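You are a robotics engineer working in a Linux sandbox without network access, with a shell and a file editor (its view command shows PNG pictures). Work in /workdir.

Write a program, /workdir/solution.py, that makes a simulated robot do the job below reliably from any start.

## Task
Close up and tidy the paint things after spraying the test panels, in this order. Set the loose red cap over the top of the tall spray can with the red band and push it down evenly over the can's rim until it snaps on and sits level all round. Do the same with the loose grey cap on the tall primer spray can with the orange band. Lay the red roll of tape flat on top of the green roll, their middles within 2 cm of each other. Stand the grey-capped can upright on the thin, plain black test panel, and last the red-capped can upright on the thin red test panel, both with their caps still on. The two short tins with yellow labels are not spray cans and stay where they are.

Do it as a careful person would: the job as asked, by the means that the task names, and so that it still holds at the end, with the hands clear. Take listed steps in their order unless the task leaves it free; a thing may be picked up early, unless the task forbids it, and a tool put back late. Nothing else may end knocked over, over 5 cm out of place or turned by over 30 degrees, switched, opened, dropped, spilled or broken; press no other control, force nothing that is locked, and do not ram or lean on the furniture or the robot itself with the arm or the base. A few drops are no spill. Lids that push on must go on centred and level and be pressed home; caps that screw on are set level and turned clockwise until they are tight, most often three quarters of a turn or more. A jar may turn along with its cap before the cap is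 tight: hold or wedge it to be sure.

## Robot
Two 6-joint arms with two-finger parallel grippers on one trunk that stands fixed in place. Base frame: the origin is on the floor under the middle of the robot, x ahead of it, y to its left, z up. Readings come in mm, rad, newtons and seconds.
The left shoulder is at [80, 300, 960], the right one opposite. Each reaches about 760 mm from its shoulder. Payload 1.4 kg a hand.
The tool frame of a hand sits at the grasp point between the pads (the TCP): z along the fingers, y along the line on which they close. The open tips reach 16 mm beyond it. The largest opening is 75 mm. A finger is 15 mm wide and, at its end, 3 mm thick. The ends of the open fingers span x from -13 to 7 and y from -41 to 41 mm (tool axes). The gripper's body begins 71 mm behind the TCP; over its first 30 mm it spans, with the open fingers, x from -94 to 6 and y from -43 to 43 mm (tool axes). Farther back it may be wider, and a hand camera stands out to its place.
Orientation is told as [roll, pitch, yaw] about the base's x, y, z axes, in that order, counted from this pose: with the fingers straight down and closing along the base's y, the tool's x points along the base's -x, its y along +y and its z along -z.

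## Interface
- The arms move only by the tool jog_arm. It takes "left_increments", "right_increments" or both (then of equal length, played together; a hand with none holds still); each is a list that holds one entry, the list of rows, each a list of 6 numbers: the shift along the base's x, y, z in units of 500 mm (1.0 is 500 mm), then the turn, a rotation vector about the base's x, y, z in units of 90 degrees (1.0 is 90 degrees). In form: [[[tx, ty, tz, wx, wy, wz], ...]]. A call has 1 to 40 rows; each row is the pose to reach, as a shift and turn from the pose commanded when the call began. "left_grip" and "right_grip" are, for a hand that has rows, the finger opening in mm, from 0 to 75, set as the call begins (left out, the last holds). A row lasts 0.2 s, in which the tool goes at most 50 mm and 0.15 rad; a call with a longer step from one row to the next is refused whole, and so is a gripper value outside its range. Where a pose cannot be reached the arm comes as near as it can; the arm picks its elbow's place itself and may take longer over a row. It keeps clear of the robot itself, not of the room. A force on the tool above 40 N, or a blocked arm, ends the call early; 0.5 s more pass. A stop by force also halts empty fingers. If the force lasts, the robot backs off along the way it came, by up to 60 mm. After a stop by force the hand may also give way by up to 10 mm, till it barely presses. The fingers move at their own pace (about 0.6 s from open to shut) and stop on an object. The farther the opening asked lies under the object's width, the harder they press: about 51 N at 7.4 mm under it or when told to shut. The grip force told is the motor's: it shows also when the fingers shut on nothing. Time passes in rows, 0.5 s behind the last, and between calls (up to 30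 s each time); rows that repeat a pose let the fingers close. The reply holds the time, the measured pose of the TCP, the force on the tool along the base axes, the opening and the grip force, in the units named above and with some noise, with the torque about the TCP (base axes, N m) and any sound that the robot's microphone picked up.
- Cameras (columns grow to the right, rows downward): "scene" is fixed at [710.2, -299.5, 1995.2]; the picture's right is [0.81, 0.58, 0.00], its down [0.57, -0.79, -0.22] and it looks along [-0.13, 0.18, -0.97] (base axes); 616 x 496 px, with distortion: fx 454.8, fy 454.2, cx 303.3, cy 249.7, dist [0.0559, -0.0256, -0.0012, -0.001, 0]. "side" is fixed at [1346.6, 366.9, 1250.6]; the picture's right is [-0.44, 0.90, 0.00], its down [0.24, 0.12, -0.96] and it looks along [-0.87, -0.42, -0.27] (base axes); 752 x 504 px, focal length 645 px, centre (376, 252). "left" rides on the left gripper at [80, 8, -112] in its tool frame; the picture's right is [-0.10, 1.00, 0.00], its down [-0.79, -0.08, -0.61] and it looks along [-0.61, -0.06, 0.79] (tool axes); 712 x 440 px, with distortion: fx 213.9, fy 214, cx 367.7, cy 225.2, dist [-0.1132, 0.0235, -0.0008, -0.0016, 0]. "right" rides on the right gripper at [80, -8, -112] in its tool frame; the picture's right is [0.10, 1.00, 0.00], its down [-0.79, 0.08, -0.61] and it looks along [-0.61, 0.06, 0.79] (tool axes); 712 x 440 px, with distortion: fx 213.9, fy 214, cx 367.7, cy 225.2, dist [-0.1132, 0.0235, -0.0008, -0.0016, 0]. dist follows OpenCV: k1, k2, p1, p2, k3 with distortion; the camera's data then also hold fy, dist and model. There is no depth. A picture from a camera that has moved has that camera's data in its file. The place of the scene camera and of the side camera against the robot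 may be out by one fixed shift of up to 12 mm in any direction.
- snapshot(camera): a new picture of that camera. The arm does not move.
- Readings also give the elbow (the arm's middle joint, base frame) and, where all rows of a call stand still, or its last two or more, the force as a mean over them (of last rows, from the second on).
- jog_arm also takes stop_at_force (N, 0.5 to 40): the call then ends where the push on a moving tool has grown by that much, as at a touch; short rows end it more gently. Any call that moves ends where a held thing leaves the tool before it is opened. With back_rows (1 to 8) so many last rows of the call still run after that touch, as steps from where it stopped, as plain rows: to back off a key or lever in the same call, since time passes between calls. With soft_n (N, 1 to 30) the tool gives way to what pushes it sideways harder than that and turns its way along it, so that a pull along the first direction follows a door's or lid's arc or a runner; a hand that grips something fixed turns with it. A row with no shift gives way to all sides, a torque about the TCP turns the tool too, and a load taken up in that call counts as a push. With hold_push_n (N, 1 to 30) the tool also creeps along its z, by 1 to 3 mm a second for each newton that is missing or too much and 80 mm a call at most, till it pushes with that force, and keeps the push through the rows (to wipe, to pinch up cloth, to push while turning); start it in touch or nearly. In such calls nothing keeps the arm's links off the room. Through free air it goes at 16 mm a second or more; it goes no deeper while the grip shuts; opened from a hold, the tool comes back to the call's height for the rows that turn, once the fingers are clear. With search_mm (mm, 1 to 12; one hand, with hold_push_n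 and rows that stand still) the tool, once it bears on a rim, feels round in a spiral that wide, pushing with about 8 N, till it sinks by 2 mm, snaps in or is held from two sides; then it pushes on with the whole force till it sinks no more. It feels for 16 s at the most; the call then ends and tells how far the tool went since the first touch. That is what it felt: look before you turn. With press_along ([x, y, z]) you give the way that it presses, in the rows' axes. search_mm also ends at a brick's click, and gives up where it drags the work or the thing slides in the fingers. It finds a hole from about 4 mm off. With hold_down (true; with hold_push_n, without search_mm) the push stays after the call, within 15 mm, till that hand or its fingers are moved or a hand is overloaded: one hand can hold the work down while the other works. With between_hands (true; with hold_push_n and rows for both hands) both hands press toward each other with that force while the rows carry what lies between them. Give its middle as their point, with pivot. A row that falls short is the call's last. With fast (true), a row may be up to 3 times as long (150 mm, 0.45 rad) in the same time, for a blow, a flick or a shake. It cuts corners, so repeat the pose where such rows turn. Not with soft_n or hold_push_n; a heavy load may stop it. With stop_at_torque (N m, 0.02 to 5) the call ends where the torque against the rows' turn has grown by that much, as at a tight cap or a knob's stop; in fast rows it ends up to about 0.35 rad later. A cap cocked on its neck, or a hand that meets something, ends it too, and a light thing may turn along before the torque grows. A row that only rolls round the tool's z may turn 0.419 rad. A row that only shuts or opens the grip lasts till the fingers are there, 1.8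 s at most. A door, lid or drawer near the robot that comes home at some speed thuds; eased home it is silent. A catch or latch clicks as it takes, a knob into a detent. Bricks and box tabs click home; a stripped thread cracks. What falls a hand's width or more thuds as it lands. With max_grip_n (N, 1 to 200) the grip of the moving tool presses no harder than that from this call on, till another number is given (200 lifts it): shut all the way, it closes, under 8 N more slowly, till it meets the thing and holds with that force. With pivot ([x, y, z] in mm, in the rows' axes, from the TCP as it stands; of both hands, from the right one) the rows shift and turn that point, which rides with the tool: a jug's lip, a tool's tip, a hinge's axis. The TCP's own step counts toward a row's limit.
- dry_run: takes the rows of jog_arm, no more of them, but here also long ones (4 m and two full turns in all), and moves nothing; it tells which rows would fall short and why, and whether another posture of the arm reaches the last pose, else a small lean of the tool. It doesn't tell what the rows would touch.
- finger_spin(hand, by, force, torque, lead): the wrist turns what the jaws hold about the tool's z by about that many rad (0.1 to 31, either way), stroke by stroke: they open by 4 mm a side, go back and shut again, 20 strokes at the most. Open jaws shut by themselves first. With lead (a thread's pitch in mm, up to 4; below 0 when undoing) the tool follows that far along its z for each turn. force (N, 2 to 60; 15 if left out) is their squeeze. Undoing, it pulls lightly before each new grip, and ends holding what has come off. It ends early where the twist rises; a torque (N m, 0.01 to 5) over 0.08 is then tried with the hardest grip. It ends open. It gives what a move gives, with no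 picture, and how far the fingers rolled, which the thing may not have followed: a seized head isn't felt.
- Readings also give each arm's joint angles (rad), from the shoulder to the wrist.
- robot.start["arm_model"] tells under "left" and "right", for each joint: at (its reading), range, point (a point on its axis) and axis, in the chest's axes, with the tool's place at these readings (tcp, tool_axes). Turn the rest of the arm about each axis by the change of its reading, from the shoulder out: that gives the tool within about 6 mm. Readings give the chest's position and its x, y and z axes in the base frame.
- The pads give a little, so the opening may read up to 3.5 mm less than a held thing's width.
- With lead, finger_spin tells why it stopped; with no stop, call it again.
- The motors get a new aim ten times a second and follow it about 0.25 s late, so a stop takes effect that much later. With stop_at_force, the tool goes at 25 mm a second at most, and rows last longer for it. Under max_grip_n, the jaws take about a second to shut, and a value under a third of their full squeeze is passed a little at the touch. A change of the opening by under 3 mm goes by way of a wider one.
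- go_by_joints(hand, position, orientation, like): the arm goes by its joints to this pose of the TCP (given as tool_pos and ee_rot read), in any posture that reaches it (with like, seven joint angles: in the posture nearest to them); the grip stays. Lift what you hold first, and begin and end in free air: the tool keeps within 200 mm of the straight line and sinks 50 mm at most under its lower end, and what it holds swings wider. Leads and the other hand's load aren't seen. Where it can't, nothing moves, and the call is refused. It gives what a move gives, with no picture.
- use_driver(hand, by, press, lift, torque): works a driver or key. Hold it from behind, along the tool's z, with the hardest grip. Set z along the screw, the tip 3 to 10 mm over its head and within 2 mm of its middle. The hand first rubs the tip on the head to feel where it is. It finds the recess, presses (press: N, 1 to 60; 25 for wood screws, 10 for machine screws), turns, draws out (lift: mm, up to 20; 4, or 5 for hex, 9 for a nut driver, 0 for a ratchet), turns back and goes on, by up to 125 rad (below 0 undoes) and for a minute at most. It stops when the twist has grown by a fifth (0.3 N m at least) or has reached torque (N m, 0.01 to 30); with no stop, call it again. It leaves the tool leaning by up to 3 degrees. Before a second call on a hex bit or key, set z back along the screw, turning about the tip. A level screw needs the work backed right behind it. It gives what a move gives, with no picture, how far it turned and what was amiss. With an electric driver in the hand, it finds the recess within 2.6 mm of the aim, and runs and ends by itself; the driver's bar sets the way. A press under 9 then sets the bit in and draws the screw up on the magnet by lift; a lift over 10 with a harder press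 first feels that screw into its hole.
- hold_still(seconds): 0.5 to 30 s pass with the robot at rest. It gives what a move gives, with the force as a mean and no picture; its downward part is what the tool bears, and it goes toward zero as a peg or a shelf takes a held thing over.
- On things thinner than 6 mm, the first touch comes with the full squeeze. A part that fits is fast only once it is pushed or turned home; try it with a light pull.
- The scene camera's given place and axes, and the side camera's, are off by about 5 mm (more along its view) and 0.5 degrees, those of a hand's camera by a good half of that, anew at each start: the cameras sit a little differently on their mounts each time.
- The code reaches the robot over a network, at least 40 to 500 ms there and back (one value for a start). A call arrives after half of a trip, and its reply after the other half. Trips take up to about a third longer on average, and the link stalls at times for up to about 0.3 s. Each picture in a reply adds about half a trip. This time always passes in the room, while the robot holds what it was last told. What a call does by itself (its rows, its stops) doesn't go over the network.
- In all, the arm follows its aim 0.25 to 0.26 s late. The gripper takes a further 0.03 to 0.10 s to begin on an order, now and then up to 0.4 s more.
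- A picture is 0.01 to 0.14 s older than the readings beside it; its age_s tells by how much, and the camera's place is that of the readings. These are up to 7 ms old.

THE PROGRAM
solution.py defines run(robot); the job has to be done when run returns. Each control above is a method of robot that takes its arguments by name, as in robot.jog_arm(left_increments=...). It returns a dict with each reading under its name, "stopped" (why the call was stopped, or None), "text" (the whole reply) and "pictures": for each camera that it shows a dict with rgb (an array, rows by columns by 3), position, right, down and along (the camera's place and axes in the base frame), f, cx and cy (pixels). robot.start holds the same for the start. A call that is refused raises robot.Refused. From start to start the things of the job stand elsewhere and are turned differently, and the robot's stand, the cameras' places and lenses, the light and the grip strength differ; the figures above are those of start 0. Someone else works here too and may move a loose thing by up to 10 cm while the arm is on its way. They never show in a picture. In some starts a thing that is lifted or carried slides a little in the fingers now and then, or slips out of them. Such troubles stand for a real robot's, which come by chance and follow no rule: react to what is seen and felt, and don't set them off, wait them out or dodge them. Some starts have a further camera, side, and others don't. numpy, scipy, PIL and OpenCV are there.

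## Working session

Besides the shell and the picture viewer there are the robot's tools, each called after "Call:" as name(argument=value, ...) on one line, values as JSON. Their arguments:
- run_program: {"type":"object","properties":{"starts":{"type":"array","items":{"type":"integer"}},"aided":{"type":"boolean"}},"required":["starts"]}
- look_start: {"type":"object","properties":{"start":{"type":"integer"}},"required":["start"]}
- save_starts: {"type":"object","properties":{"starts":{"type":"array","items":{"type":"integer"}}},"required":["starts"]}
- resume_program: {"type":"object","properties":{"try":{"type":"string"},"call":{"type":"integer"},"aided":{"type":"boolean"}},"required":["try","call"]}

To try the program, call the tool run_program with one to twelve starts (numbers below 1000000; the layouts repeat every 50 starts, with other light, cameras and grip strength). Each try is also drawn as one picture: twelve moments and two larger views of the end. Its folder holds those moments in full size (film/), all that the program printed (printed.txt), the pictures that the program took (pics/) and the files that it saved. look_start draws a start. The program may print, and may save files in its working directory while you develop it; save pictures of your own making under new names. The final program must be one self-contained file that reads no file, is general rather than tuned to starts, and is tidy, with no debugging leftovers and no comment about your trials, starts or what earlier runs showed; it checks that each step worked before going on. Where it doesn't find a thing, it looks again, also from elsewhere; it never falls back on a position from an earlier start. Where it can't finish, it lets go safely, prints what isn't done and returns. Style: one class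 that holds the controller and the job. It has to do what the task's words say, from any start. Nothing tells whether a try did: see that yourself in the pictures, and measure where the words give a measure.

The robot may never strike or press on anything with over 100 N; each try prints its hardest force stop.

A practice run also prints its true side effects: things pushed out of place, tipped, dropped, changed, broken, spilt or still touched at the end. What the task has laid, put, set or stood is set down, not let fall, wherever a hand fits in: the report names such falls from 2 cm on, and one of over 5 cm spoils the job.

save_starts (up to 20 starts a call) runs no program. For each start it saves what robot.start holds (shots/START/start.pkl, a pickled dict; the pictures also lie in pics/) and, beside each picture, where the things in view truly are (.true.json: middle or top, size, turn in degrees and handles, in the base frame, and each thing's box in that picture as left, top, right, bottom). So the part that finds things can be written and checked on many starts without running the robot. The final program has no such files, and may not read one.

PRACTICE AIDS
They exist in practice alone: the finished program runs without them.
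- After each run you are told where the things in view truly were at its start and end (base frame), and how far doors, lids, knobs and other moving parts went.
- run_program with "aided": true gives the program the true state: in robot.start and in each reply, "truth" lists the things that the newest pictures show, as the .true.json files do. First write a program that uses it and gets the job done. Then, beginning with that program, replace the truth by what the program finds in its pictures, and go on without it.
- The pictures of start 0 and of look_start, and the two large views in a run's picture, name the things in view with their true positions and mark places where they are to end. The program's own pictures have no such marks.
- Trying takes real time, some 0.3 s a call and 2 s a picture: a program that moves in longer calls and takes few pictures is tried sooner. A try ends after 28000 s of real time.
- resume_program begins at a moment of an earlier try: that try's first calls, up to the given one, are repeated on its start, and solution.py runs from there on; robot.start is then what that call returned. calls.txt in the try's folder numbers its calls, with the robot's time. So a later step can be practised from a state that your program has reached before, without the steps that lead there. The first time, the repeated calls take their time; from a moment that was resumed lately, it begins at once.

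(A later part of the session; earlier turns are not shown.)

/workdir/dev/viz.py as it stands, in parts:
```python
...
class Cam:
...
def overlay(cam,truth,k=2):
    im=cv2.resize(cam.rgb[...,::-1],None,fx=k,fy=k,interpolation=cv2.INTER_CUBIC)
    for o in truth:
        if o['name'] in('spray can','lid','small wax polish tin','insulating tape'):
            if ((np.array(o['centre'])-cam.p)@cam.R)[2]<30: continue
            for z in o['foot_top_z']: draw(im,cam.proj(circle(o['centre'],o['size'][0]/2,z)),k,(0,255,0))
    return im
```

Call:
run_program(starts=[0,2,3,5,7,9], aided=true)

```text
start 0: the program ran to its end; ended at 49 s after 39 calls; force stops 0; side effects: none; picture: runs/008_start0/film.png
truly, at the start (base frame, mm): spray can middle [714.0, 69.0, 939.0], turned 106.0 degrees; spray can middle [597.0, -19.0, 939.0], turned -171.0 degrees; insulating tape middle [533.0, -380.0, 859.0], turned 70.0 degrees; insulating tape middle [543.0, -201.0, 859.0], turned -98.0 degrees; paint test panel middle [653.0, -497.0, 852.0], turned -28.0 degrees; paint test panel middle [668.0, 305.0, 852.0], turned 6.0 degrees; small wax polish tin middle [670.0, -220.0, 886.0], turned -90.0 degrees; small wax polish tin middle [670.0, 200.0, 886.0], turned -90.0 degrees; lid middle [670.0, -220.0, 948.0], turned -90.0 degrees; lid middle [670.0, 200.0, 948.0], turned -90.0 degrees; calibration tile middle [770.0, 390.0, 854.0], turned -88.0 degrees; read button middle [785.0, 492.0, 919.0], slid to -0.0 (shut 0.0, open 3.0); gloss meter middle [785.0, 520.0, 883.0], turned -90.0 degrees
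truly, at the end (base frame, mm): spray can middle [714.0, 69.0, 939.0], turned 106.0 degrees; spray can middle [597.0, -19.0, 939.0], turned -171.0 degrees; insulating tape middle [533.0, -380.0, 859.0], turned 70.0 degrees; insulating tape middle [543.0, -201.0, 859.0], turned -98.0 degrees; paint test panel middle [653.0, -497.0, 852.0], turned -28.0 degrees; paint test panel middle [668.0, 305.0, 852.0], turned 6.0 degrees; lid middle [670.0, -220.0, 948.0], turned -90.0 degrees; lid middle [670.0, 200.0, 948.0], turned -90.0 degrees; small wax polish tin middle [670.0, -220.0, 886.0], turned -90.0 degrees; small wax polish tin middle [670.0, 200.0, 886.0], turned -90.0 degrees
truly, parts that move: read button slides from 0 (shut) to 3 (open) mm: -0 at the start, -0 to -0 on the way, -0 at the end; clear button slides from 0 (shut) to 3 (open) mm: -0 at the start, -0 to -0 on the way, -0 at the end; yellow backing plate turns from 0 (shut) to 360 (open) degrees: 0 at the start, 0 to 0 on the way, 0 at the end
 0.0 None []
move t 11.2 left p [ 576.7  209.5 1081.3] err [ 0.84 -1.02 -6.7 ] [-0.29  0.64 -0.1 ] F [0.0, 1.0, -3.1] w 74.9 0.0 None []
move t 12.9 left p [ 644.5   96.2 1096.2] err [-3.5   3.89  6.2 ] [-0.48 -0.42  0.69] F [-6.4, 2.3, -2.3] w 74.9 0.0 None []
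move t 14.7 left p [ 710.2   71.3 1088.2] err [-3.8  2.3 10.2] [-0.55 -0.64  0.58] F [0.8, -1.0, 0.6] w 74.9 0.0 None []
move t 15.9 left p [ 710.9   70.7 1114.1] err [-3.1  1.7  6.1] [-0.44 -0.37  0.46] F [-14.5, 5.8, -5.8] w 74.9 0.1 None []
move t 18.4 left p [ 608.   306.3 1024.1] err [-0.    1.79  4.1 ] [ 0.01 -1.02  0.22] F [0.3, -0.5, 0.8] w 74.9 0.1 None []
move t 21.3 left p [ 300.4  298.  1105.3] err [ 0.4 -2.   5.3] [ 0.3  -0.91 -0.37] F [0.2, 0.9, 0.2] w 74.9 0.0 None []
move t 23.8 right p [ 538.2 -241.   989. ] err [-2.9 -4.1 -1. ] [ 0.32  0.11 -0.63] F [-3.5, -0.4, 0.0] w 75.0 0.0 None []
move t 25.6 right p [ 603.5 -231.3  957.8] err [-2.05 -2.85 -0.2 ] [ 0.32  0.11 -0.52] F [-3.8, -1.3, 1.6] w 75.0 0.0 None []
move t 27.4 right p [ 575.2 -227.2 1079.4] err [-0.35  1.25 -8.6 ] [ 0.13  0.84 -0.11] F [3.8, -0.6, -1.3] w 75.0 0.2 None []
move t 29.4 right p [ 534.3  -55.6 1093.7] err [-0.68 -4.15  3.7 ] [ 0.37 -0.24 -0.43] F [-4.1, -2.2, -1.6] w 75.0 0.0 None []
move t 31.2 right p [ 594.8  -22.1 1081.9] err [-2.2 -3.1  3.9] [ 0.47 -0.44 -0.14] F [-6.8, -3.8, -2.2] w 75.0 0.0 None []
move t 32.4 right p [ 594.6  -20.7 1106.7] err [-2.4 -1.7 -1.3] [ 0.22  0.01 -0.2 ] F [-4.0, -3.3, -2.8] w 75.0 0.1 None []
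move t 36.2 right p [ 596.6 -475.7 1014.8] err [ 0.54  2.38 -5.2 ] [0.39 0.6  0.19] F [-0.3, 0.3, -1.1] w 75.0 0.1 None []
move t 38.4 right p [ 504.9 -375.1  998.1] err [ 1.48 -0.1  -1.9 ] [-0.04  0.39 -0.03] F [6.8, -1.7, 2.5] w 75.0 0.0 None []
move t 40.1 right p [ 522.  -378.1  909. ] err [ 3.79 -0.6   9.  ] [-0.18 -0.46 -0.03] F [-0.3, -0.7, 1.5] w 75.0 0.0 None []
move t 41.7 right p [ 499.5 -376.5  994.3] err [ 1.29  1.   -5.7 ] [ 0.02  0.73 -0.14] F [1.6, -0.2, -1.8] w 75.0 0.1 None []
move t 43.7 right p [ 513.5 -208.8 1000.7] err [-0.11 -1.78  0.7 ] [ 0.14 -0.17 -0.01] F [-9.1, -1.6, -3.4] w 75.0 0.0 None []
move t 45.4 right p [ 533.3 -205.2  907. ] err [ 4.99 -1.19  7.  ] [ 0.34 -0.66 -0.07] F [-0.7, 0.9, 1.9] w 75.0 0.0 None []
move t 47.0 right p [ 509.5 -204.   993. ] err [ 1.19  0.01 -7.  ] [-0.01  0.79  0.3 ] F [-5.5, -1.6, -3.8] w 75.0 0.2 None []
move t 49.3 right p [ 301.7 -300.3 1101.5] err [ 1.7 -0.3  1.5] [ 0.   -0.5   0.23] F [0.4, 2.7, 1.5] w 75.0 0.0 None []

start 2: the program ran to its end; ended at 43 s after 39 calls; force stops 0; side effects: none; picture: runs/008_start2/film.png
truly, at the start (base frame, mm): spray can middle [624.0, 134.0, 939.0], turned 127.0 degrees; spray can middle [613.0, -36.0, 939.0], turned -103.0 degrees; insulating tape middle [487.0, -339.0, 859.0], turned -8.0 degrees; insulating tape middle [446.0, -160.0, 859.0], turned -5.0 degrees; paint test panel middle [635.0, -323.0, 852.0], turned -166.0 degrees; paint test panel middle [575.0, 368.0, 852.0], turned 176.0 degrees; small wax polish tin middle [620.0, 250.0, 886.0], turned -90.0 degrees; lid middle [620.0, 250.0, 948.0], turned -90.0 degrees; small wax polish tin middle [620.0, -170.0, 886.0], turned -90.0 degrees; lid middle [620.0, -170.0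, 948.0], turned -90.0 degrees; calibration tile middle [720.0, 440.0, 854.0], turned -88.0 degrees; read button middle [735.0, 542.0, 919.0], slid to -0.0 (shut 0.0, open 3.0); gloss meter middle [735.0, 570.0, 883.0], turned -90.0 degrees; orange polishing pad middle [826.0, -296.0, 969.0], turned -90.0 degrees; yellow backing plate middle [826.0, -296.0, 985.0], turned to 0.0 degrees (shut 0.0, open 360.0)
truly, at the end (base frame, mm): spray can middle [624.0, 134.0, 939.0], turned 127.0 degrees; spray can middle [613.0, -36.0, 939.0], turned -103.0 degrees; insulating tape middle [487.0, -339.0, 859.0], turned -8.0 degrees; insulating tape middle [446.0, -160.0, 859.0], turned -5.0 degrees; paint test panel middle [635.0, -323.0, 852.0], turned -166.0 degrees; paint test panel middle [575.0, 368.0, 852.0], turned 176.0 degrees; lid middle [620.0, 250.0, 948.0], turned -90.0 degrees; lid middle [620.0, -170.0, 948.0], turned -90.0 degrees; small wax polish tin middle [620.0, 250.0, 886.0], turned -90.0 degrees; small wax polish tin middle [620.0, -170.0, 886.0], turned -90.0 degrees
truly, parts that move: read button slides from 0 (shut) to 3 (open) mm: -0 at the start, -0 to -0 on the way, -0 at the end; yellow backing plate turns from 0 (shut) to 360 (open) degrees: 0 at the start, 0 to 0 on the way, 0 at the end
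0 None []
move t 10.5 left p [ 523.7  257.3 1083.6] err [-1.56  1.52 -4.4 ] [-0.18  0.61 -0.26] F [0.6, -0.1, -4.3] w 75.1 0.0 None []
move t 12.1 left p [ 555.2  157.  1089.3] err [-1.65  3.24 -0.7 ] [-0.14  0.24  0.32] F [-1.7, 1.0, -2.5] w 75.1 0.0 None []
move t 13.7 left p [ 620.4  135.3 1080.3] err [-3.6  1.3  2.3] [-0.27 -0.14  0.15] F [-4.9, 2.2, -1.5] w 75.1 0.0 None []
move t 14.8 left p [ 622.4  135.4 1105.5] err [-1.6  1.4 -2.5] [-0.14  0.36  0.15] F [-7.4, 2.3, -4.1] w 75.1 0.1 None []
move t 17.2 left p [ 517.   357.9 1021.2] err [ 1.48 -2.25  1.2 ] [ 0.05 -0.39  0.1 ] F [-3.1, -0.2, -0.9] w 75.1 0.0 None []
move t 19.4 left p [ 302.5  300.3 1104.2] err [2.5 0.3 4.2] [ 0.13 -1.08 -0.38] F [1.2, 1.0, 3.0] w 75.1 0.0 None []
move t 21.7 right p [ 490.5 -202.1  985.4] err [-2.87 -2.7  -4.6 ] [ 0.15  0.76 -0.27] F [-3.3, -1.1, 0.2] w 74.9 0.1 None []
move t 23.2 right p [ 553.1 -186.5  957.1] err [-3.58 -1.8  -0.9 ] [ 0.21  0.48 -0.15] F [-4.1, -1.2, 1.1] w 74.9 0.1 None []
move t 24.8 right p [ 529.  -183.2 1082.8] err [ 2.32  1.5  -5.2 ] [-0.05  0.71  0.15] F [1.3, -1.0, -2.9] w 74.9 0.1 None []
move t 26.4 right p [ 546.6  -68.7 1090.2] err [-3.23 -2.54  0.2 ] [ 0.59 -0.4  -0.63] F [-3.2, -1.8, -1.1] w 74.9 0.3 None []
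move t 28.0 right p [ 610.5  -38.3 1082. ] err [-2.5 -2.3  4. ] [ 0.62 -0.45 -0.46] F [-5.7, -3.1, -1.8] w 74.9 0.1 None []
move t 29.0 right p [ 612.2  -38.4 1113.8] err [-0.8 -2.4  5.8] [ 0.67 -0.56 -0.46] F [-4.4, -2.4, -2.9] w 74.9 0.1 None []
move t 31.7 right p [ 574.3 -322.5 1022.1] err [-0.75 -1.9   2.1 ] [ 0.28 -0.69 -0.14] F [-4.7, 0.3, -2.7] w 74.9 0.2 None []
move t 33.5 right p [ 458.4 -337.4  997. ] err [ 1.28 -1.13 -3.  ] [-0.1  -0.01  0.06] F [4.2, 0.4, 1.0] w 74.9 0.1 None []
move t 35.1 right p [ 472.3 -337.9  905.3] err [ 0.24 -0.26  5.3 ] [-0.15 -0.58  0.06] F [-1.4, 0.4, 2.2] w 74.9 0.1 None []
move t 36.5 right p [ 451.  -339.   994.2] err [-1.06 -1.36 -5.8 ] [-0.04  0.61 -0.17] F [1.9, 0.0, -1.9] w 74.9 0.1 None []
move t 38.3 right p [ 414.9 -171.6  997.8] err [-2.9  -1.37 -2.2 ] [ 0.2   0.17 -0.2 ] F [-2.8, -0.5, -1.4] w 74.9 0.2 None []
move t 39.9 right p [ 432.1 -165.8  905.5] err [ 0.2  -0.69  5.5 ] [ 0.49 -0.64 -0.2 ] F [-1.0, 1.0, 1.6] w 74.9 0.1 None []
move t 41.3 right p [ 412.5 -166.5  993.1] err [ 0.6  -1.39 -6.9 ] [-0.15  0.71  0.12] F [-2.3, -1.8, -3.6] w 74.9 0.0 None []
move t 43.2 right p [ 299.6 -300.3 1104.1] err [-0.4 -0.3  4.1] [ 0.   -0.39  0.  ] F [1.1, 0.0, 4.8] w 74.9 0.0 None []

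start 3: the program ran to its end; ended at 57 s after 39 calls; force stops 0; side effects: none; picture: runs/008_start3/film.png
truly, at the start (base frame, mm): spray can middle [541.0, 83.0, 939.0], turned -179.0 degrees; spray can middle [520.0, -32.0, 939.0], turned -118.0 degrees; insulating tape middle [470.0, -483.0, 859.0], turned 45.0 degrees; insulating tape middle [479.0, -354.0, 859.0], turned -51.0 degrees; paint test panel middle [605.0, -341.0, 852.0], turned -12.0 degrees; paint test panel middle [529.0, 462.0, 852.0], turned 6.0 degrees; small wax polish tin middle [570.0, -220.0, 886.0], turned -90.0 degrees; small wax polish tin middle [570.0, 200.0, 886.0], turned -90.0 degrees; lid middle [570.0, -220.0, 948.0], turned -90.0 degrees; lid middle [570.0, 200.0, 948.0], turned -90.0 degrees; calibration tile middle [670.0, 390.0, 854.0], turned -88.0 degrees; read button middle [685.0, 492.0, 919.0], slid to -0.0 (shut 0.0, open 3.0); gloss meter middle [685.0, 520.0, 883.0], turned -90.0 degrees; orange polishing pad middle [776.0, -346.0, 969.0], turned -90.0 degrees; yellow backing plate middle [776.0, -346.0, 985.0], turned to 0.0 degrees (shut 0.0, open 360.0); rotary polisher middle [779.0, -339.0, 1076.0], turned -121.0 degrees
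truly, at the end (base frame, mm): spray can middle [541.0, 83.0, 939.0], turned -179.0 degrees; spray can middle [520.0, -32.0, 939.0], turned -118.0 degrees; insulating tape middle [470.0, -483.0, 859.0], turned 45.0 degrees; insulating tape middle [479.0, -354.0, 859.0], turned -51.0 degrees; paint test panel middle [605.0, -341.0, 852.0], turned -12.0 degrees; paint test panel middle [529.0, 462.0, 852.0], turned 6.0 degrees; lid middle [570.0, 200.0, 948.0], turned -90.0 degrees; lid middle [570.0, -220.0, 948.0], turned -90.0 degrees; small wax polish tin middle [570.0, 200.0, 886.0], turned -90.0 degrees; small wax polish tin middle [570.0, -220.0, 886.0], turned -90.0 degrees; calibration tile middle [670.0, 390.0, 854.0], turned -88.0 degrees
truly, parts that move: read button slides from 0 (shut) to 3 (open) mm: -0 at the start, -0 to -0 on the way, -0 at the end; yellow backing plate turns from 0 (shut) to 360 (open) degrees: 0 at the start, 0 to 0 on the way, 0 at the end; clear button slides from 0 (shut) to 3 (open) mm: -0 at the start, -0 to -0 on the way, -0 at the end; lamp test button slides from 0 (shut) to 3 (open) mm: -0 at the start, -0 to -0 on the way, -0 at the end; speed dial turns from 0 (shut) to 100 (open) degrees: 50 at the start, 50 to 50 on the way, 50 at the end
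0, 1.0] w 74.7 0.0 None []
move t 12.9 left p [ 478.4  213.4 1082. ] err [ 2.19  0.89 -6.  ] [ 0.18  0.57 -0.09] F [0.0, 1.0, -5.4] w 74.7 0.1 None []
move t 14.6 left p [ 476.6  114.9 1083.3] err [-0.59  3.11 -6.7 ] [0.12 0.41 0.51] F [-6.4, 2.6, -3.2] w 74.7 0.0 None []
move t 16.9 left p [ 539.2   83.5 1075.1] err [-1.8  0.5 -2.9] [0.02 0.2  0.22] F [-7.1, 3.4, -1.4] w 74.7 0.1 None []
move t 18.6 left p [ 542.5   82.1 1098.7] err [ 1.5 -0.9 -9.3] [0.14 0.46 0.22] F [-0.3, 0.5, -3.0] w 74.7 0.0 None []
move t 21.9 left p [ 469.   443.2 1022.2] err [-3.29  0.79  2.2 ] [-0.12 -0.58  0.11] F [-7.2, -2.6, -4.2] w 74.7 0.1 None []
move t 24.8 left p [ 301.9  298.6 1103.3] err [ 1.9 -1.4  3.3] [-0.11 -0.91 -0.03] F [0.5, 2.3, 1.6] w 74.7 0.1 None []
move t 27.1 right p [ 442.7 -241.8  992.9] err [ 1.13 -1.65  2.9 ] [ 0.39  0.25 -0.65] F [-1.2, -1.4, 2.0] w 75.1 0.0 None []
move t 29.5 right p [ 504.2 -232.   953.7] err [-1.59 -1.93 -4.3 ] [ 0.22  0.92 -0.59] F [-4.6, -0.2, -0.6] w 75.1 0.1 None []
move t 31.8 right p [ 476.1 -229.5 1081.2] err [ 0.31  0.57 -6.8 ] [0.16 0.51 0.06] F [0.2, 0.1, -3.7] w 75.1 0.0 None []
move t 33.9 right p [ 459.3  -72.3 1083.3] err [-0.22 -5.06 -6.7 ] [-0.19  0.77 -0.34] F [-3.2, -1.4, -1.1] w 75.1 0.1 None []
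move t 36.4 right p [ 519.1  -36.4 1072.9] err [-0.9 -4.4 -5.1] [-0.16  0.72 -0.34] F [-3.6, -2.6, -0.9] w 75.1 0.0 None []
move t 38.1 right p [ 523.8  -33.6 1104.4] err [ 3.8 -1.6 -3.6] [ 0.19  0.13 -0.28] F [-2.9, -1.8, -2.2] w 75.1 0.0 None []
move t 41.2 right p [ 545.7 -337.7 1020.6] err [ 0.53 -1.2   0.6 ] [ 0.28 -0.42  0.09] F [-4.9, 0.4, -2.3] w 75.1 0.1 None []
move t 44.0 right p [ 444.9 -472.7  996.4] err [ 2.3  -1.93 -3.6 ] [-0.05  0.12 -0.18] F [2.1, -0.4, 0.0] w 75.1 0.1 None []
move t 46.2 right p [ 455.  -474.8  904. ] err [-1.3   2.09  4.  ] [-0.29 -0.4  -0.13] F [-0.2, -0.6, 2.3] w 75.1 0.0 None []
move t 48.4 right p [ 437.1 -476.2  994.7] err [ 0.8   0.69 -5.3 ] [ 0.07  0.64 -0.35] F [-1.4, 1.4, -2.4] w 75.1 0.1 None []
move t 50.3 right p [ 449.2 -349.8  995. ] err [-0.05  0.37 -5.  ] [0.41 0.44 0.32] F [3.4, -0.9, 1.1] w 75.1 0.0 None []
move t 52.6 right p [ 464.9 -350.1  903.4] err [0.78 1.98 3.4 ] [ 0.29 -0.47  0.15] F [1.3, -0.9, 1.3] w 75.1 0.0 None []
move t 54.7 right p [ 445.8 -348.2  992.5] err [ 1.68  3.88 -7.5 ] [0.42 0.56 0.15] F [-1.8, -0.9, -4.0] w 75.1 0.1 None []
move t 56.8 right p [ 302.  -301.3 1101.6] err [ 2.  -1.3  1.6] [ 0.06 -0.79 -0.01] F [0.7, -2.6, 4.0] w 75.1 0.0 None []

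start 5: the program ran to its end; ended at 42 s after 39 calls; force stops 0; side effects: none; picture: runs/008_start5/film.png
truly, at the start (base frame, mm): spray can middle [646.0, 65.0, 939.0], turned -70.0 degrees; spray can middle [630.0, -98.0, 939.0], turned 118.0 degrees; insulating tape middle [462.0, -365.0, 859.0], turned -72.0 degrees; insulating tape middle [489.0, -179.0, 859.0], turned 142.0 degrees; paint test panel middle [627.0, -349.0, 852.0], turned 166.0 degrees; paint test panel middle [522.0, 343.0, 852.0], turned -177.0 degrees; small wax polish tin middle [620.0, -220.0, 886.0], turned -90.0 degrees; small wax polish tin middle [620.0, 200.0, 886.0], turned -90.0 degrees; lid middle [620.0, -220.0, 948.0], turned -90.0 degrees; lid middle [620.0, 200.0, 948.0], turned -90.0 degrees; calibration tile middle [720.0, 390.0, 854.0], turned -88.0 degrees; read button middle [735.0, 492.0, 919.0], slid to -0.0 (shut 0.0, open 3.0); gloss meter middle [735.0, 520.0, 883.0], turned -90.0 degrees; orange polishing pad middle [826.0, -346.0, 969.0], turned -90.0 degrees; yellow backing plate middle [826.0, -346.0, 985.0], turned to 0.0 degrees (shut 0.0, open 360.0)
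truly, at the end (base frame, mm): spray can middle [646.0, 65.0, 939.0], turned -70.0 degrees; spray can middle [630.0, -98.0, 939.0], turned 118.0 degrees; insulating tape middle [462.0, -365.0, 859.0], turned -72.0 degrees; insulating tape middle [489.0, -179.0, 859.0], turned 142.0 degrees; paint test panel middle [627.0, -349.0, 852.0], turned 166.0 degrees; paint test panel middle [522.0, 343.0, 852.0], turned -177.0 degrees; lid middle [620.0, 200.0, 948.0], turned -90.0 degrees; lid middle [620.0, -220.0, 948.0], turned -90.0 degrees; small wax polish tin middle [620.0, 200.0, 886.0], turned -90.0 degrees; small wax polish tin middle [620.0, -220.0, 886.0], turned -90.0 degrees
truly, parts that move: read button slides from 0 (shut) to 3 (open) mm: -0 at the start, -0 to -0 on the way, -0 at the end; yellow backing plate turns from 0 (shut) to 360 (open) degrees: 0 at the start, 0 to 0 on the way, 0 at the end; speed dial turns from 0 (shut) to 100 (open) degrees: 50 at the start, 50 to 50 on the way, 50 at the end; polisher switch slides from 0 (shut) to 10 (open) mm: -0 at the start, -0 to -0 on the way, -0 at the end
 w 75.2 0.0 None []
move t 10.3 left p [ 526.7  213.1 1079.9] err [ 0.69  1.67 -8.1 ] [0.24 0.68 0.03] F [0.5, 0.0, -4.7] w 75.2 0.1 None []
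move t 11.9 left p [ 580.2   92.6 1093.4] err [-0.83  1.55  3.4 ] [-0.28 -0.55  0.37] F [-1.4, 0.3, -0.1] w 75.2 0.0 None []
move t 13.4 left p [ 645.2   67.5 1083.4] err [-0.8  2.5  5.4] [-0.4  -0.8   0.26] F [-6.1, 3.1, -1.1] w 75.2 0.0 None []
move t 14.4 left p [ 645.    66.8 1112.9] err [-1.   1.8  4.9] [-0.36 -0.7   0.15] F [-1.9, 1.6, -3.0] w 75.2 0.1 None []
move t 17.2 left p [ 464.8  338.1 1018. ] err [ 2.54  0.66 -2.  ] [ 0.32 -0.08  0.27] F [3.6, -0.1, 0.6] w 75.2 0.0 None []
move t 19.1 left p [ 302.2  301.1 1104.9] err [2.2 1.1 4.9] [-0.14 -0.79  0.27] F [-0.6, 1.0, 0.7] w 75.2 0.0 None []
move t 21.3 right p [ 489.2 -240.4  989. ] err [-2.11 -2.02 -1.  ] [-0.03  0.42 -0.4 ] F [-3.7, -1.1, 1.8] w 75.1 0.0 None []
move t 22.8 right p [ 552.2 -230.3  955.4] err [-3.45 -1.11 -2.6 ] [-0.09  0.82 -0.23] F [-4.9, 0.0, 0.8] w 75.1 0.1 None []
move t 24.4 right p [ 525.5 -230.  1081.6] err [-0.15 -0.81 -6.4 ] [-0.08  0.59  0.06] F [-1.2, -0.5, -3.1] w 75.1 0.2 None []
move t 26.0 right p [ 563.  -122.1 1092.7] err [-1.02 -0.72  2.7 ] [ 0.22 -0.33 -0.33] F [-4.2, -2.2, -2.9] w 75.1 0.1 None []
move t 27.5 right p [ 627.5  -99.6 1081.4] err [-2.5 -1.6  3.4] [ 0.22 -0.33 -0.33] F [-5.4, -2.1, -2.0] w 75.1 0.0 None []
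move t 28.4 right p [ 628.6  -98.4 1108.1] err [-1.4 -0.4  0.1] [ 0.11 -0.06 -0.33] F [-5.2, -2.1, -2.4] w 75.1 0.0 None []
move t 30.8 right p [ 566.1 -342.4 1022.5] err [-1.12  1.43  2.5 ] [ 0.09 -0.52 -0.16] F [-8.6, 1.0, -5.3] w 75.1 0.1 None []
move t 32.6 right p [ 436.  -360.4  999. ] err [ 3.62 -0.19 -1.  ] [-0.15 -0.29 -0.15] F [3.2, 0.3, 1.8] w 75.1 0.0 None []
move t 34.1 right p [ 448.5 -362.9  904.2] err [ 1.31 -0.29  4.2 ] [-0.31 -0.67 -0.21] F [-0.7, -0.3, 1.3] w 75.1 0.0 None []
move t 35.5 right p [ 426.9 -361.2  993.4] err [-0.29  1.41 -6.6 ] [-0.07  0.51 -0.18] F [0.2, 1.1, -3.6] w 75.1 0.1 None []
move t 37.5 right p [ 459.  -186.2 1000.7] err [-1.13  0.94  0.7 ] [ 0.29 -0.12 -0.02] F [-4.8, -0.9, -2.5] w 75.1 0.0 None []
move t 39.1 right p [ 475.5 -181.9  905.7] err [0.94 1.17 5.7 ] [ 0.4  -0.51 -0.14] F [0.6, 0.4, 2.1] w 75.1 0.1 None []
move t 40.4 right p [ 454.6 -183.3  993.1] err [ 0.04 -0.23 -6.9 ] [-0.1   0.72  0.18] F [3.3, 0.2, 0.0] w 75.1 0.2 None []
move t 42.4 right p [ 301.  -300.3 1103.9] err [ 1.  -0.3  3.9] [-0.2  -0.73 -0.23] F [1.8, -1.2, 4.2] w 75.1 0.0 None []

start 7: the program ran to its end; ended at 52 s after 39 calls; force stops 0; side effects: none; picture: runs/008_start7/film.png
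truly, at the start (base frame, mm): spray can middle [690.0, 140.0, 939.0], turned 167.0 degrees; spray can middle [659.0, 7.0, 939.0], turned -179.0 degrees; insulating tape middle [591.0, -395.0, 859.0], turned 113.0 degrees; insulating tape middle [583.0, -253.0, 859.0], turned -101.0 degrees; paint test panel middle [705.0, -383.0, 852.0], turned -116.0 degrees; paint test panel middle [663.0, 400.0, 852.0], turned 60.0 degrees; small wax polish tin middle [670.0, 250.0, 886.0], turned -90.0 degrees; lid middle [670.0, 250.0, 948.0], turned -90.0 degrees; small wax polish tin middle [670.0, -170.0, 886.0], turned -90.0 degrees; lid middle [670.0, -170.0, 948.0], turned -90.0 degrees; calibration tile middle [770.0, 440.0, 854.0], turned -88.0 degrees
truly, at the end (base frame, mm): spray can middle [690.0, 140.0, 939.0], turned 167.0 degrees; spray can middle [659.0, 7.0, 939.0], turned -179.0 degrees; insulating tape middle [591.0, -395.0, 859.0], turned 113.0 degrees; insulating tape middle [583.0, -253.0, 859.0], turned -101.0 degrees; paint test panel middle [705.0, -383.0, 852.0], turned -116.0 degrees; paint test panel middle [663.0, 400.0, 852.0], turned 60.0 degrees; lid middle [670.0, 250.0, 948.0], turned -90.0 degrees; lid middle [670.0, -170.0, 948.0], turned -90.0 degrees; small wax polish tin middle [670.0, 250.0, 886.0], turned -90.0 degrees
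truly, parts that move: read button slides from 0 (shut) to 3 (open) mm: -0 at the start, -0 to -0 on the way, -0 at the end; clear button slides from 0 (shut) to 3 (open) mm: -0 at the start, -0 to -0 on the way, -0 at the end; emergency stop slides from 0 (shut) to 6 (open) mm: 0 at the start, 0 to 0 on the way, 0 at the end; lamp test button slides from 0 (shut) to 3 (open) mm: -0 at the start, -0 to -0 on the way, -0 at the end; yellow backing plate turns from 0 (shut) to 360 (open) degrees: 0 at the start, 0 to 0 on the way, 0 at the end; speed dial turns from 0 (shut) to 100 (open) degrees: 50 at the start, 50 to 50 on the way, 50 at the end
 None []
move t 12.2 left p [ 576.7  255.7 1079.6] err [ 1.48  0.39 -8.4 ] [0.15 0.76 0.09] F [-0.3, 0.2, -3.9] w 74.9 0.1 None []
move t 14.0 left p [ 620.7  159.5 1092.9] err [-1.45  2.27  2.9 ] [-0.22 -0.46  0.34] F [-4.6, 0.9, 0.1] w 74.9 0.0 None []
move t 16.0 left p [ 688.3  141.3 1084.9] err [-1.7  1.3  6.9] [-0.27 -0.68  0.22] F [-6.6, 2.0, -2.5] w 74.9 0.1 None []
move t 17.3 left p [ 688.5  142.  1114.8] err [-1.5  2.   6.8] [-0.27 -0.68  0.22] F [-7.5, 2.2, -4.8] w 74.9 0.1 None []
move t 19.9 left p [ 603.3  388.7 1023. ] err [-0.51 -1.48  3.  ] [-0.13 -0.54 -0.03] F [-11.3, -2.0, -5.4] w 74.9 0.0 None []
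move t 23.1 left p [ 300.5  302.9 1100.5] err [0.5 2.9 0.5] [ 0.14 -0.28 -0.04] F [1.6, -1.1, 3.2] w 74.9 0.0 None []
move t 25.8 right p [ 539.5 -199.2  987.8] err [-3.36 -2.1  -2.2 ] [ 0.    0.61 -0.7 ] F [-4.2, -1.0, 0.4] w 75.1 0.0 None []
move t 27.8 right p [ 603.  -184.7  956.5] err [-3.43 -1.15 -1.5 ] [ 0.    0.61 -0.7 ] F [-3.9, -1.1, 1.1] w 75.1 0.1 None []
move t 29.8 right p [ 577.2 -185.1 1079.7] err [ 0.77 -1.55 -8.3 ] [-0.07  0.88 -0.18] F [3.5, 0.2, -1.0] w 75.1 0.0 None []
move t 31.7 right p [ 595.7  -26.8 1093.9] err [-1.01 -1.87  3.9 ] [ 0.3  -0.41 -0.33] F [-5.1, -3.1, -2.1] w 75.1 0.1 None []
move t 33.7 right p [ 658.6    5.4 1082.9] err [-0.4 -1.6  4.9] [ 0.35 -0.51 -0.44] F [-10.1, -5.3, -3.2] w 75.1 0.0 None []
move t 35.1 right p [ 658.5    6.  1115. ] err [-0.5 -1.   7. ] [ 0.45 -0.71 -0.44] F [-9.5, -5.1, -3.8] w 75.1 0.0 None []
move t 38.2 right p [ 646.  -346.3 1035.5] err [ 0.51 29.04 15.5 ] [ 0.56 -3.69  2.19] F [-5.2, 0.6, -0.2] w 75.1 0.0 None []
move t 40.3 right p [ 559.1 -361.4  989.7] err [ -2.37  28.32 -10.3 ] [ 0.73 -0.72  2.33] F [0.9, 0.1, -3.8] w 75.1 0.1 None []
move t 42.3 right p [ 577.3 -364.9  915.3] err [ 1.07 27.46 15.3 ] [ 0.23 -3.72  2.23] F [-0.3, 1.4, 2.5] w 75.1 0.0 None []
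move t 44.0 right p [ 556.4 -365.9  998.6] err [ 0.17 26.46 -1.4 ] [ 0.59 -2.15  2.11] F [-4.7, -0.3, -3.8] w 75.1 0.1 None []
move t 45.8 right p [ 552.8 -230.2 1007.7] err [-0.32 25.49  7.7 ] [ 1.56 -2.68  2.34] F [-3.8, -0.7, -2.4] w 75.1 0.0 None []
move t 47.8 right p [ 568.3 -228.5  912.8] err [ 0.24 25.84 12.8 ] [ 1.6  -3.14  2.24] F [0.1, 0.4, 2.3] w 75.1 0.0 None []
move t 49.5 right p [ 549.3 -229.  1000.3] err [ 1.24 25.34  0.3 ] [ 1.5  -2.06  2.34] F [5.5, -0.3, 0.4] w 75.1 0.1 None []
move t 51.9 right p [ 301.3 -274.  1109.5] err [ 1.3 26.   9.5] [ 0.09 -3.43  2.86] F [0.4, 0.5, 3.3] w 75.1 0.1 None []

start 9: the program ran to its end; ended at 44 s after 39 calls; force stops 0; side effects: none; picture: runs/008_start9/film.png
truly, at the start (base frame, mm): spray can middle [535.0, 74.0, 939.0], turned 97.0 degrees; spray can middle [576.0, -56.0, 939.0], turned 147.0 degrees; insulating tape middle [526.0, -467.0, 859.0], turned 179.0 degrees; insulating tape middle [525.0, -228.0, 859.0], turned -54.0 degrees; paint test panel middle [665.0, -343.0, 852.0], turned 171.0 degrees; paint test panel middle [559.0, 444.0, 852.0], turned -121.0 degrees; small wax polish tin middle [620.0, -220.0, 886.0], turned -90.0 degrees; small wax polish tin middle [620.0, 200.0, 886.0], turned -90.0 degrees; lid middle [620.0, -220.0, 948.0], turned -90.0 degrees; lid middle [620.0, 200.0, 948.0], turned -90.0 degrees; calibration tile middle [720.0, 390.0, 854.0], turned -88.0 degrees; read button middle [735.0, 492.0, 919.0], slid to -0.0 (shut 0.0, open 3.0); gloss meter middle [735.0, 520.0, 883.0], turned -90.0 degrees; orange polishing pad middle [826.0, -346.0, 969.0], turned -90.0 degrees; yellow backing plate middle [826.0, -346.0, 985.0], turned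 to 0.0 degrees (shut 0.0, open 360.0)
truly, at the end (base frame, mm): spray can middle [535.0, 74.0, 939.0], turned 97.0 degrees; spray can middle [576.0, -56.0, 939.0], turned 147.0 degrees; insulating tape middle [572.0, -531.0, 859.0], turned 173.0 degrees; insulating tape middle [525.0, -228.0, 859.0], turned -54.0 degrees; paint test panel middle [665.0, -343.0, 852.0], turned 171.0 degrees; paint test panel middle [559.0, 444.0, 852.0], turned -121.0 degrees; lid middle [620.0, 200.0, 948.0], turned -90.0 degrees; lid middle [620.0, -220.0, 948.0], turned -90.0 degrees; small wax polish tin middle [620.0, 200.0, 886.0], turned -90.0 degrees; small wax polish tin middle [620.0, -220.0, 886.0], turned -90.0 degrees
truly, parts that move: read button slides from 0 (shut) to 3 (open) mm: -0 at the start, -0 to -0 on the way, -0 at the end; yellow backing plate turns from 0 (shut) to 360 (open) degrees: 0 at the start, 0 to 0 on the way, 0 at the end; speed dial turns from 0 (shut) to 100 (open) degrees: 50 at the start, 50 to 50 on the way, 50 at the end; polisher switch slides from 0 (shut) to 10 (open) mm: -0 at the start, -0 to -0 on the way, -0 at the end
.3, 1.0] w 75.0 0.1 None []
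move t 10.3 left p [ 527.8  212.9 1079.4] err [ 1.79  1.47 -8.6 ] [-0.12  0.45 -0.11] F [0.7, 0.6, -2.8] w 75.0 0.0 None []
move t 11.9 left p [ 473.7  103.5 1089.5] err [ 1.91 -0.57 -0.5 ] [-0.49 -0.13  0.39] F [3.8, -1.2, 2.0] w 75.0 0.0 None []
move t 13.4 left p [ 533.2   75.1 1077.4] err [-1.8  1.1 -0.6] [-0.02  0.35  0.25] F [-5.2, 1.7, -1.2] w 75.0 0.1 None []
move t 14.3 left p [ 535.9   74.4 1099. ] err [ 0.9  0.4 -9. ] [0.21 0.81 0.37] F [-5.1, 2.4, -3.8] w 75.0 0.2 None []
move t 17.3 left p [ 501.6  426.7 1023.9] err [ 0.25 -0.66  3.9 ] [-0.31 -0.5   0.03] F [-1.8, -0.6, 0.6] w 75.0 0.1 None []
move t 19.7 left p [ 301.6  300.9 1104.4] err [1.6 0.9 4.4] [-0.14 -0.68 -0.13] F [0.4, 3.6, 3.2] w 75.0 0.1 None []
move t 21.9 right p [ 491.1 -240.4  993.1] err [-0.21 -2.02  3.1 ] [ 0.06 -0.03 -0.34] F [-0.4, -0.1, 2.0] w 75.0 0.2 None []
move t 23.4 right p [ 551.6 -231.6  957.2] err [-4.05 -2.41 -0.8 ] [-0.05  0.71 -0.29] F [-5.3, -0.6, 1.8] w 75.0 0.1 None []
move t 24.9 right p [ 527.  -229.2 1080.4] err [ 1.35 -0.01 -7.6 ] [-0.09  0.59  0.24] F [0.4, -1.0, -3.9] w 75.0 0.0 None []
move t 26.7 right p [ 512.5  -87.  1089.7] err [-0.22 -1.08 -0.3 ] [ 0.09  0.13 -0.17] F [-3.2, -2.7, -1.1] w 75.0 0.0 None []
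move t 28.3 right p [ 573.1  -57.8 1073.7] err [-2.9 -1.8 -4.3] [-0.28  0.9  -0.23] F [-4.1, -1.9, -1.1] w 75.0 0.1 None []
move t 29.3 right p [ 576.6  -56.6 1102.4] err [ 0.6 -0.6 -5.6] [-0.08  0.49 -0.28] F [-3.7, -0.3, -3.9] w 75.0 0.1 None []
move t 31.9 right p [ 602.6 -335.1 1022.6] err [-2.55  3.65  2.6 ] [ 0.42 -0.25  0.19] F [-3.5, 0.6, -1.8] w 75.0 0.1 None []
move t 33.8 right p [ 499.8 -455.8  995.9] err [ 2.04  1.08 -4.1 ] [-0.19 -0.08  0.15] F [4.2, -1.7, 2.5] w 75.0 0.0 None []
move t 35.3 right p [ 512.6 -461.   904.1] err [0.72 0.94 4.1 ] [-0.34 -0.51  0.15] F [0.8, -0.1, 1.0] w 75.0 0.1 None []
move t 36.7 right p [ 493.7 -459.9  992.1] err [ 1.82  2.04 -7.9 ] [-0.03  0.66 -0.14] F [-2.4, 1.1, -4.4] w 75.0 0.1 None []
move t 38.9 right p [ 493.8 -232.7  997.6] err [-1.55 -0.11 -2.4 ] [0.21 0.24 0.45] F [-3.8, -0.7, -2.1] w 75.0 0.0 None []
move t 40.4 right p [ 512.  -228.3  905.4] err [1.82 2.   5.4 ] [ 0.43 -0.54  0.17] F [-3.3, -1.3, 1.0] w 75.0 0.1 None []
move t 41.7 right p [ 487.2 -229.9  993.6] err [-2.98  0.4  -6.4 ] [0.28 0.77 0.25] F [-2.7, -0.2, -3.5] w 75.0 0.1 None []
move t 43.7 right p [ 301.5 -299.  1104. ] err [1.5 1.  4. ] [ 0.06 -0.62 -0.13] F [1.1, 1.5, 0.9] w 75.0 0.0 None []
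```

```bash
cd /workdir; python3 -c "
import sys; sys.path.insert(0,'dev')
from viz import *
rows=[]
for s in (0,2,3,5,7,9):
    L=pickle.load(open(f'runs/008_start{s}/log.pkl','rb'))
    ims=[]
    S=[(t,r) for t,r in L[1:] if r['pictures']]
    for i in (2,4,7,9):
        t,r=S[i]
        for c,p in r['pictures'].items():
            ims.append(overlay(Cam(p),r['truth'],1.5)[::-1,::-1][330:,300:770])
    rows.append(np.hstack(ims))
cv2.imwrite('view/a.png',np.vstack(rows))
"
```

```text
(no output)
```

View /workdir/view/a.png

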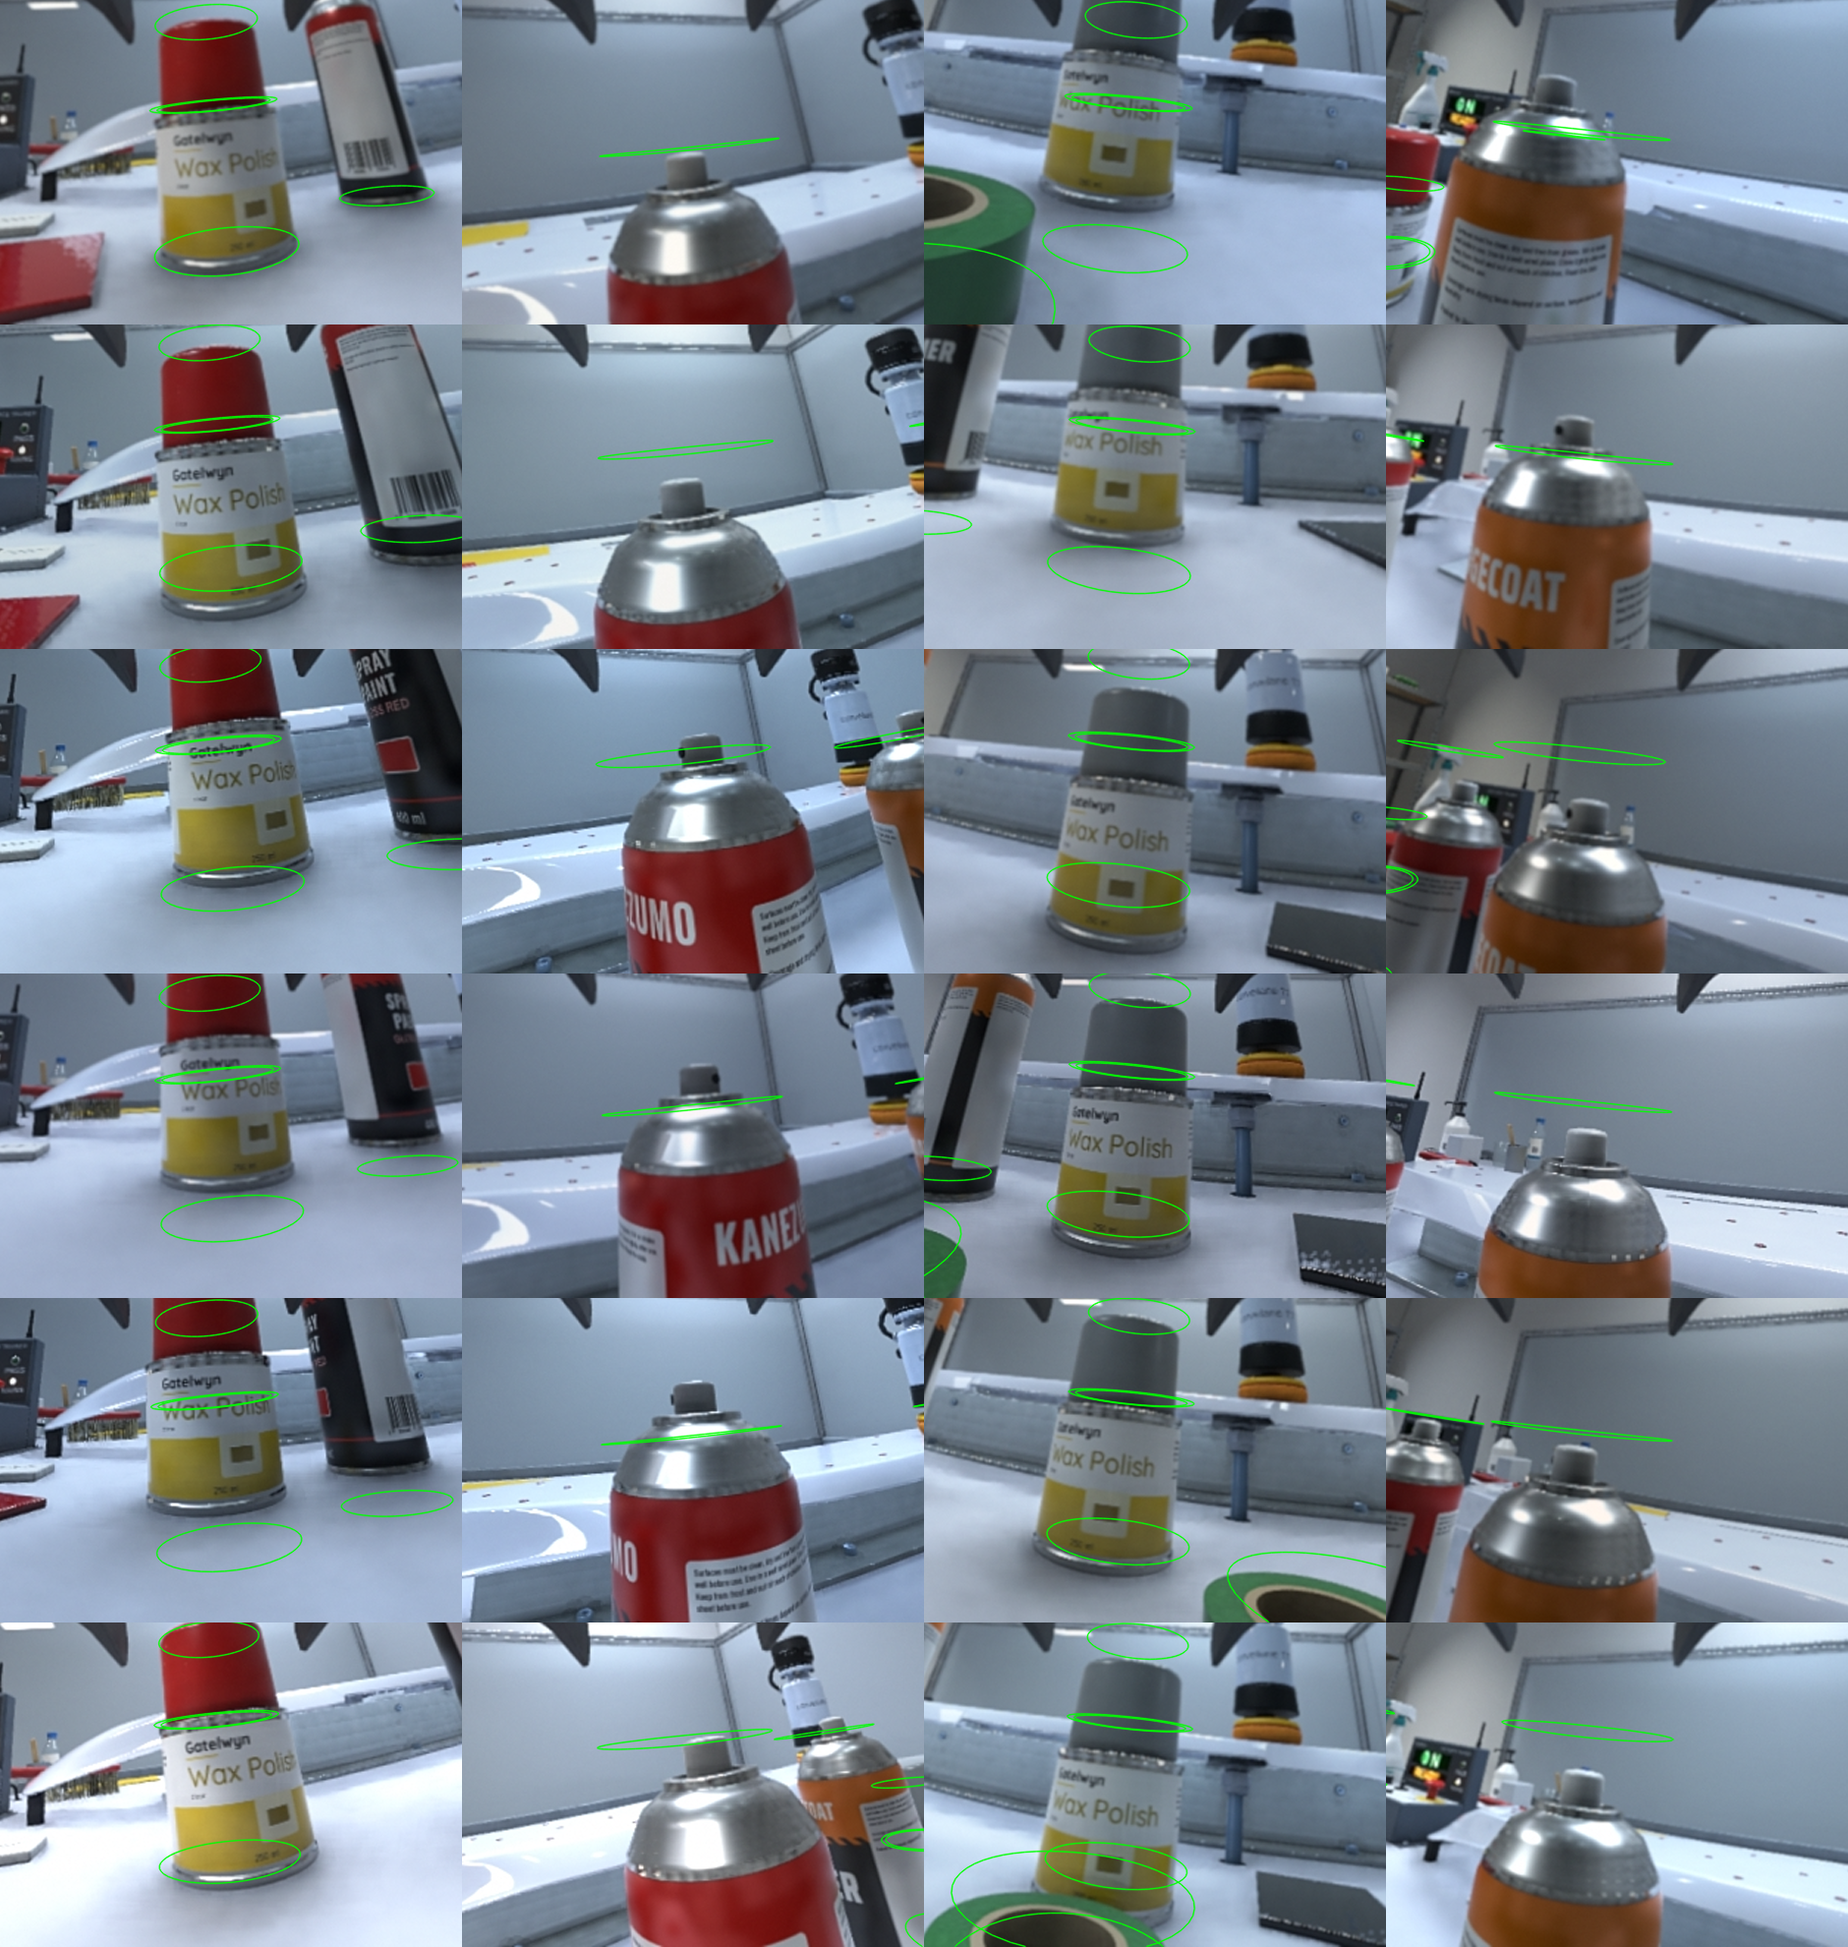

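```bash
cd /workdir; python3 -c "
import sys; sys.path.insert(0,'dev')
from viz import *
L=pickle.load(open('runs/008_start5/log.pkl','rb'))
S=[(t,r) for t,r in L[1:] if r['pictures']]
g=lambda i:list(S[i][1]['pictures'].values())[0]['rgb'][::-1,::-1,::-1]
z=lambda im,k:cv2.resize(im,None,fx=k,fy=k,interpolation=cv2.INTER_CUBIC)
a=z(g(9)[290:440,255:405],4.4); b=z(g(7)[220:440,260:410],3)
print([t for t,r in S])
r2=np.hstack([g(10),g(11)]); r3=np.hstack([g(12),g(8)])
top=np.zeros((660,1424,3),np.uint8); top[:,:660]=a; top[:,660:1110]=b
cv2.imwrite('view/a.png',np.vstack([top,r2,r3]))
"
```

```text
['park', 'cap', 'cap', 'can', 'can', 'panel', 'cap', 'cap', 'can', 'can', 'panel', 'tape', 'tape', 'tape', 'tape']
```

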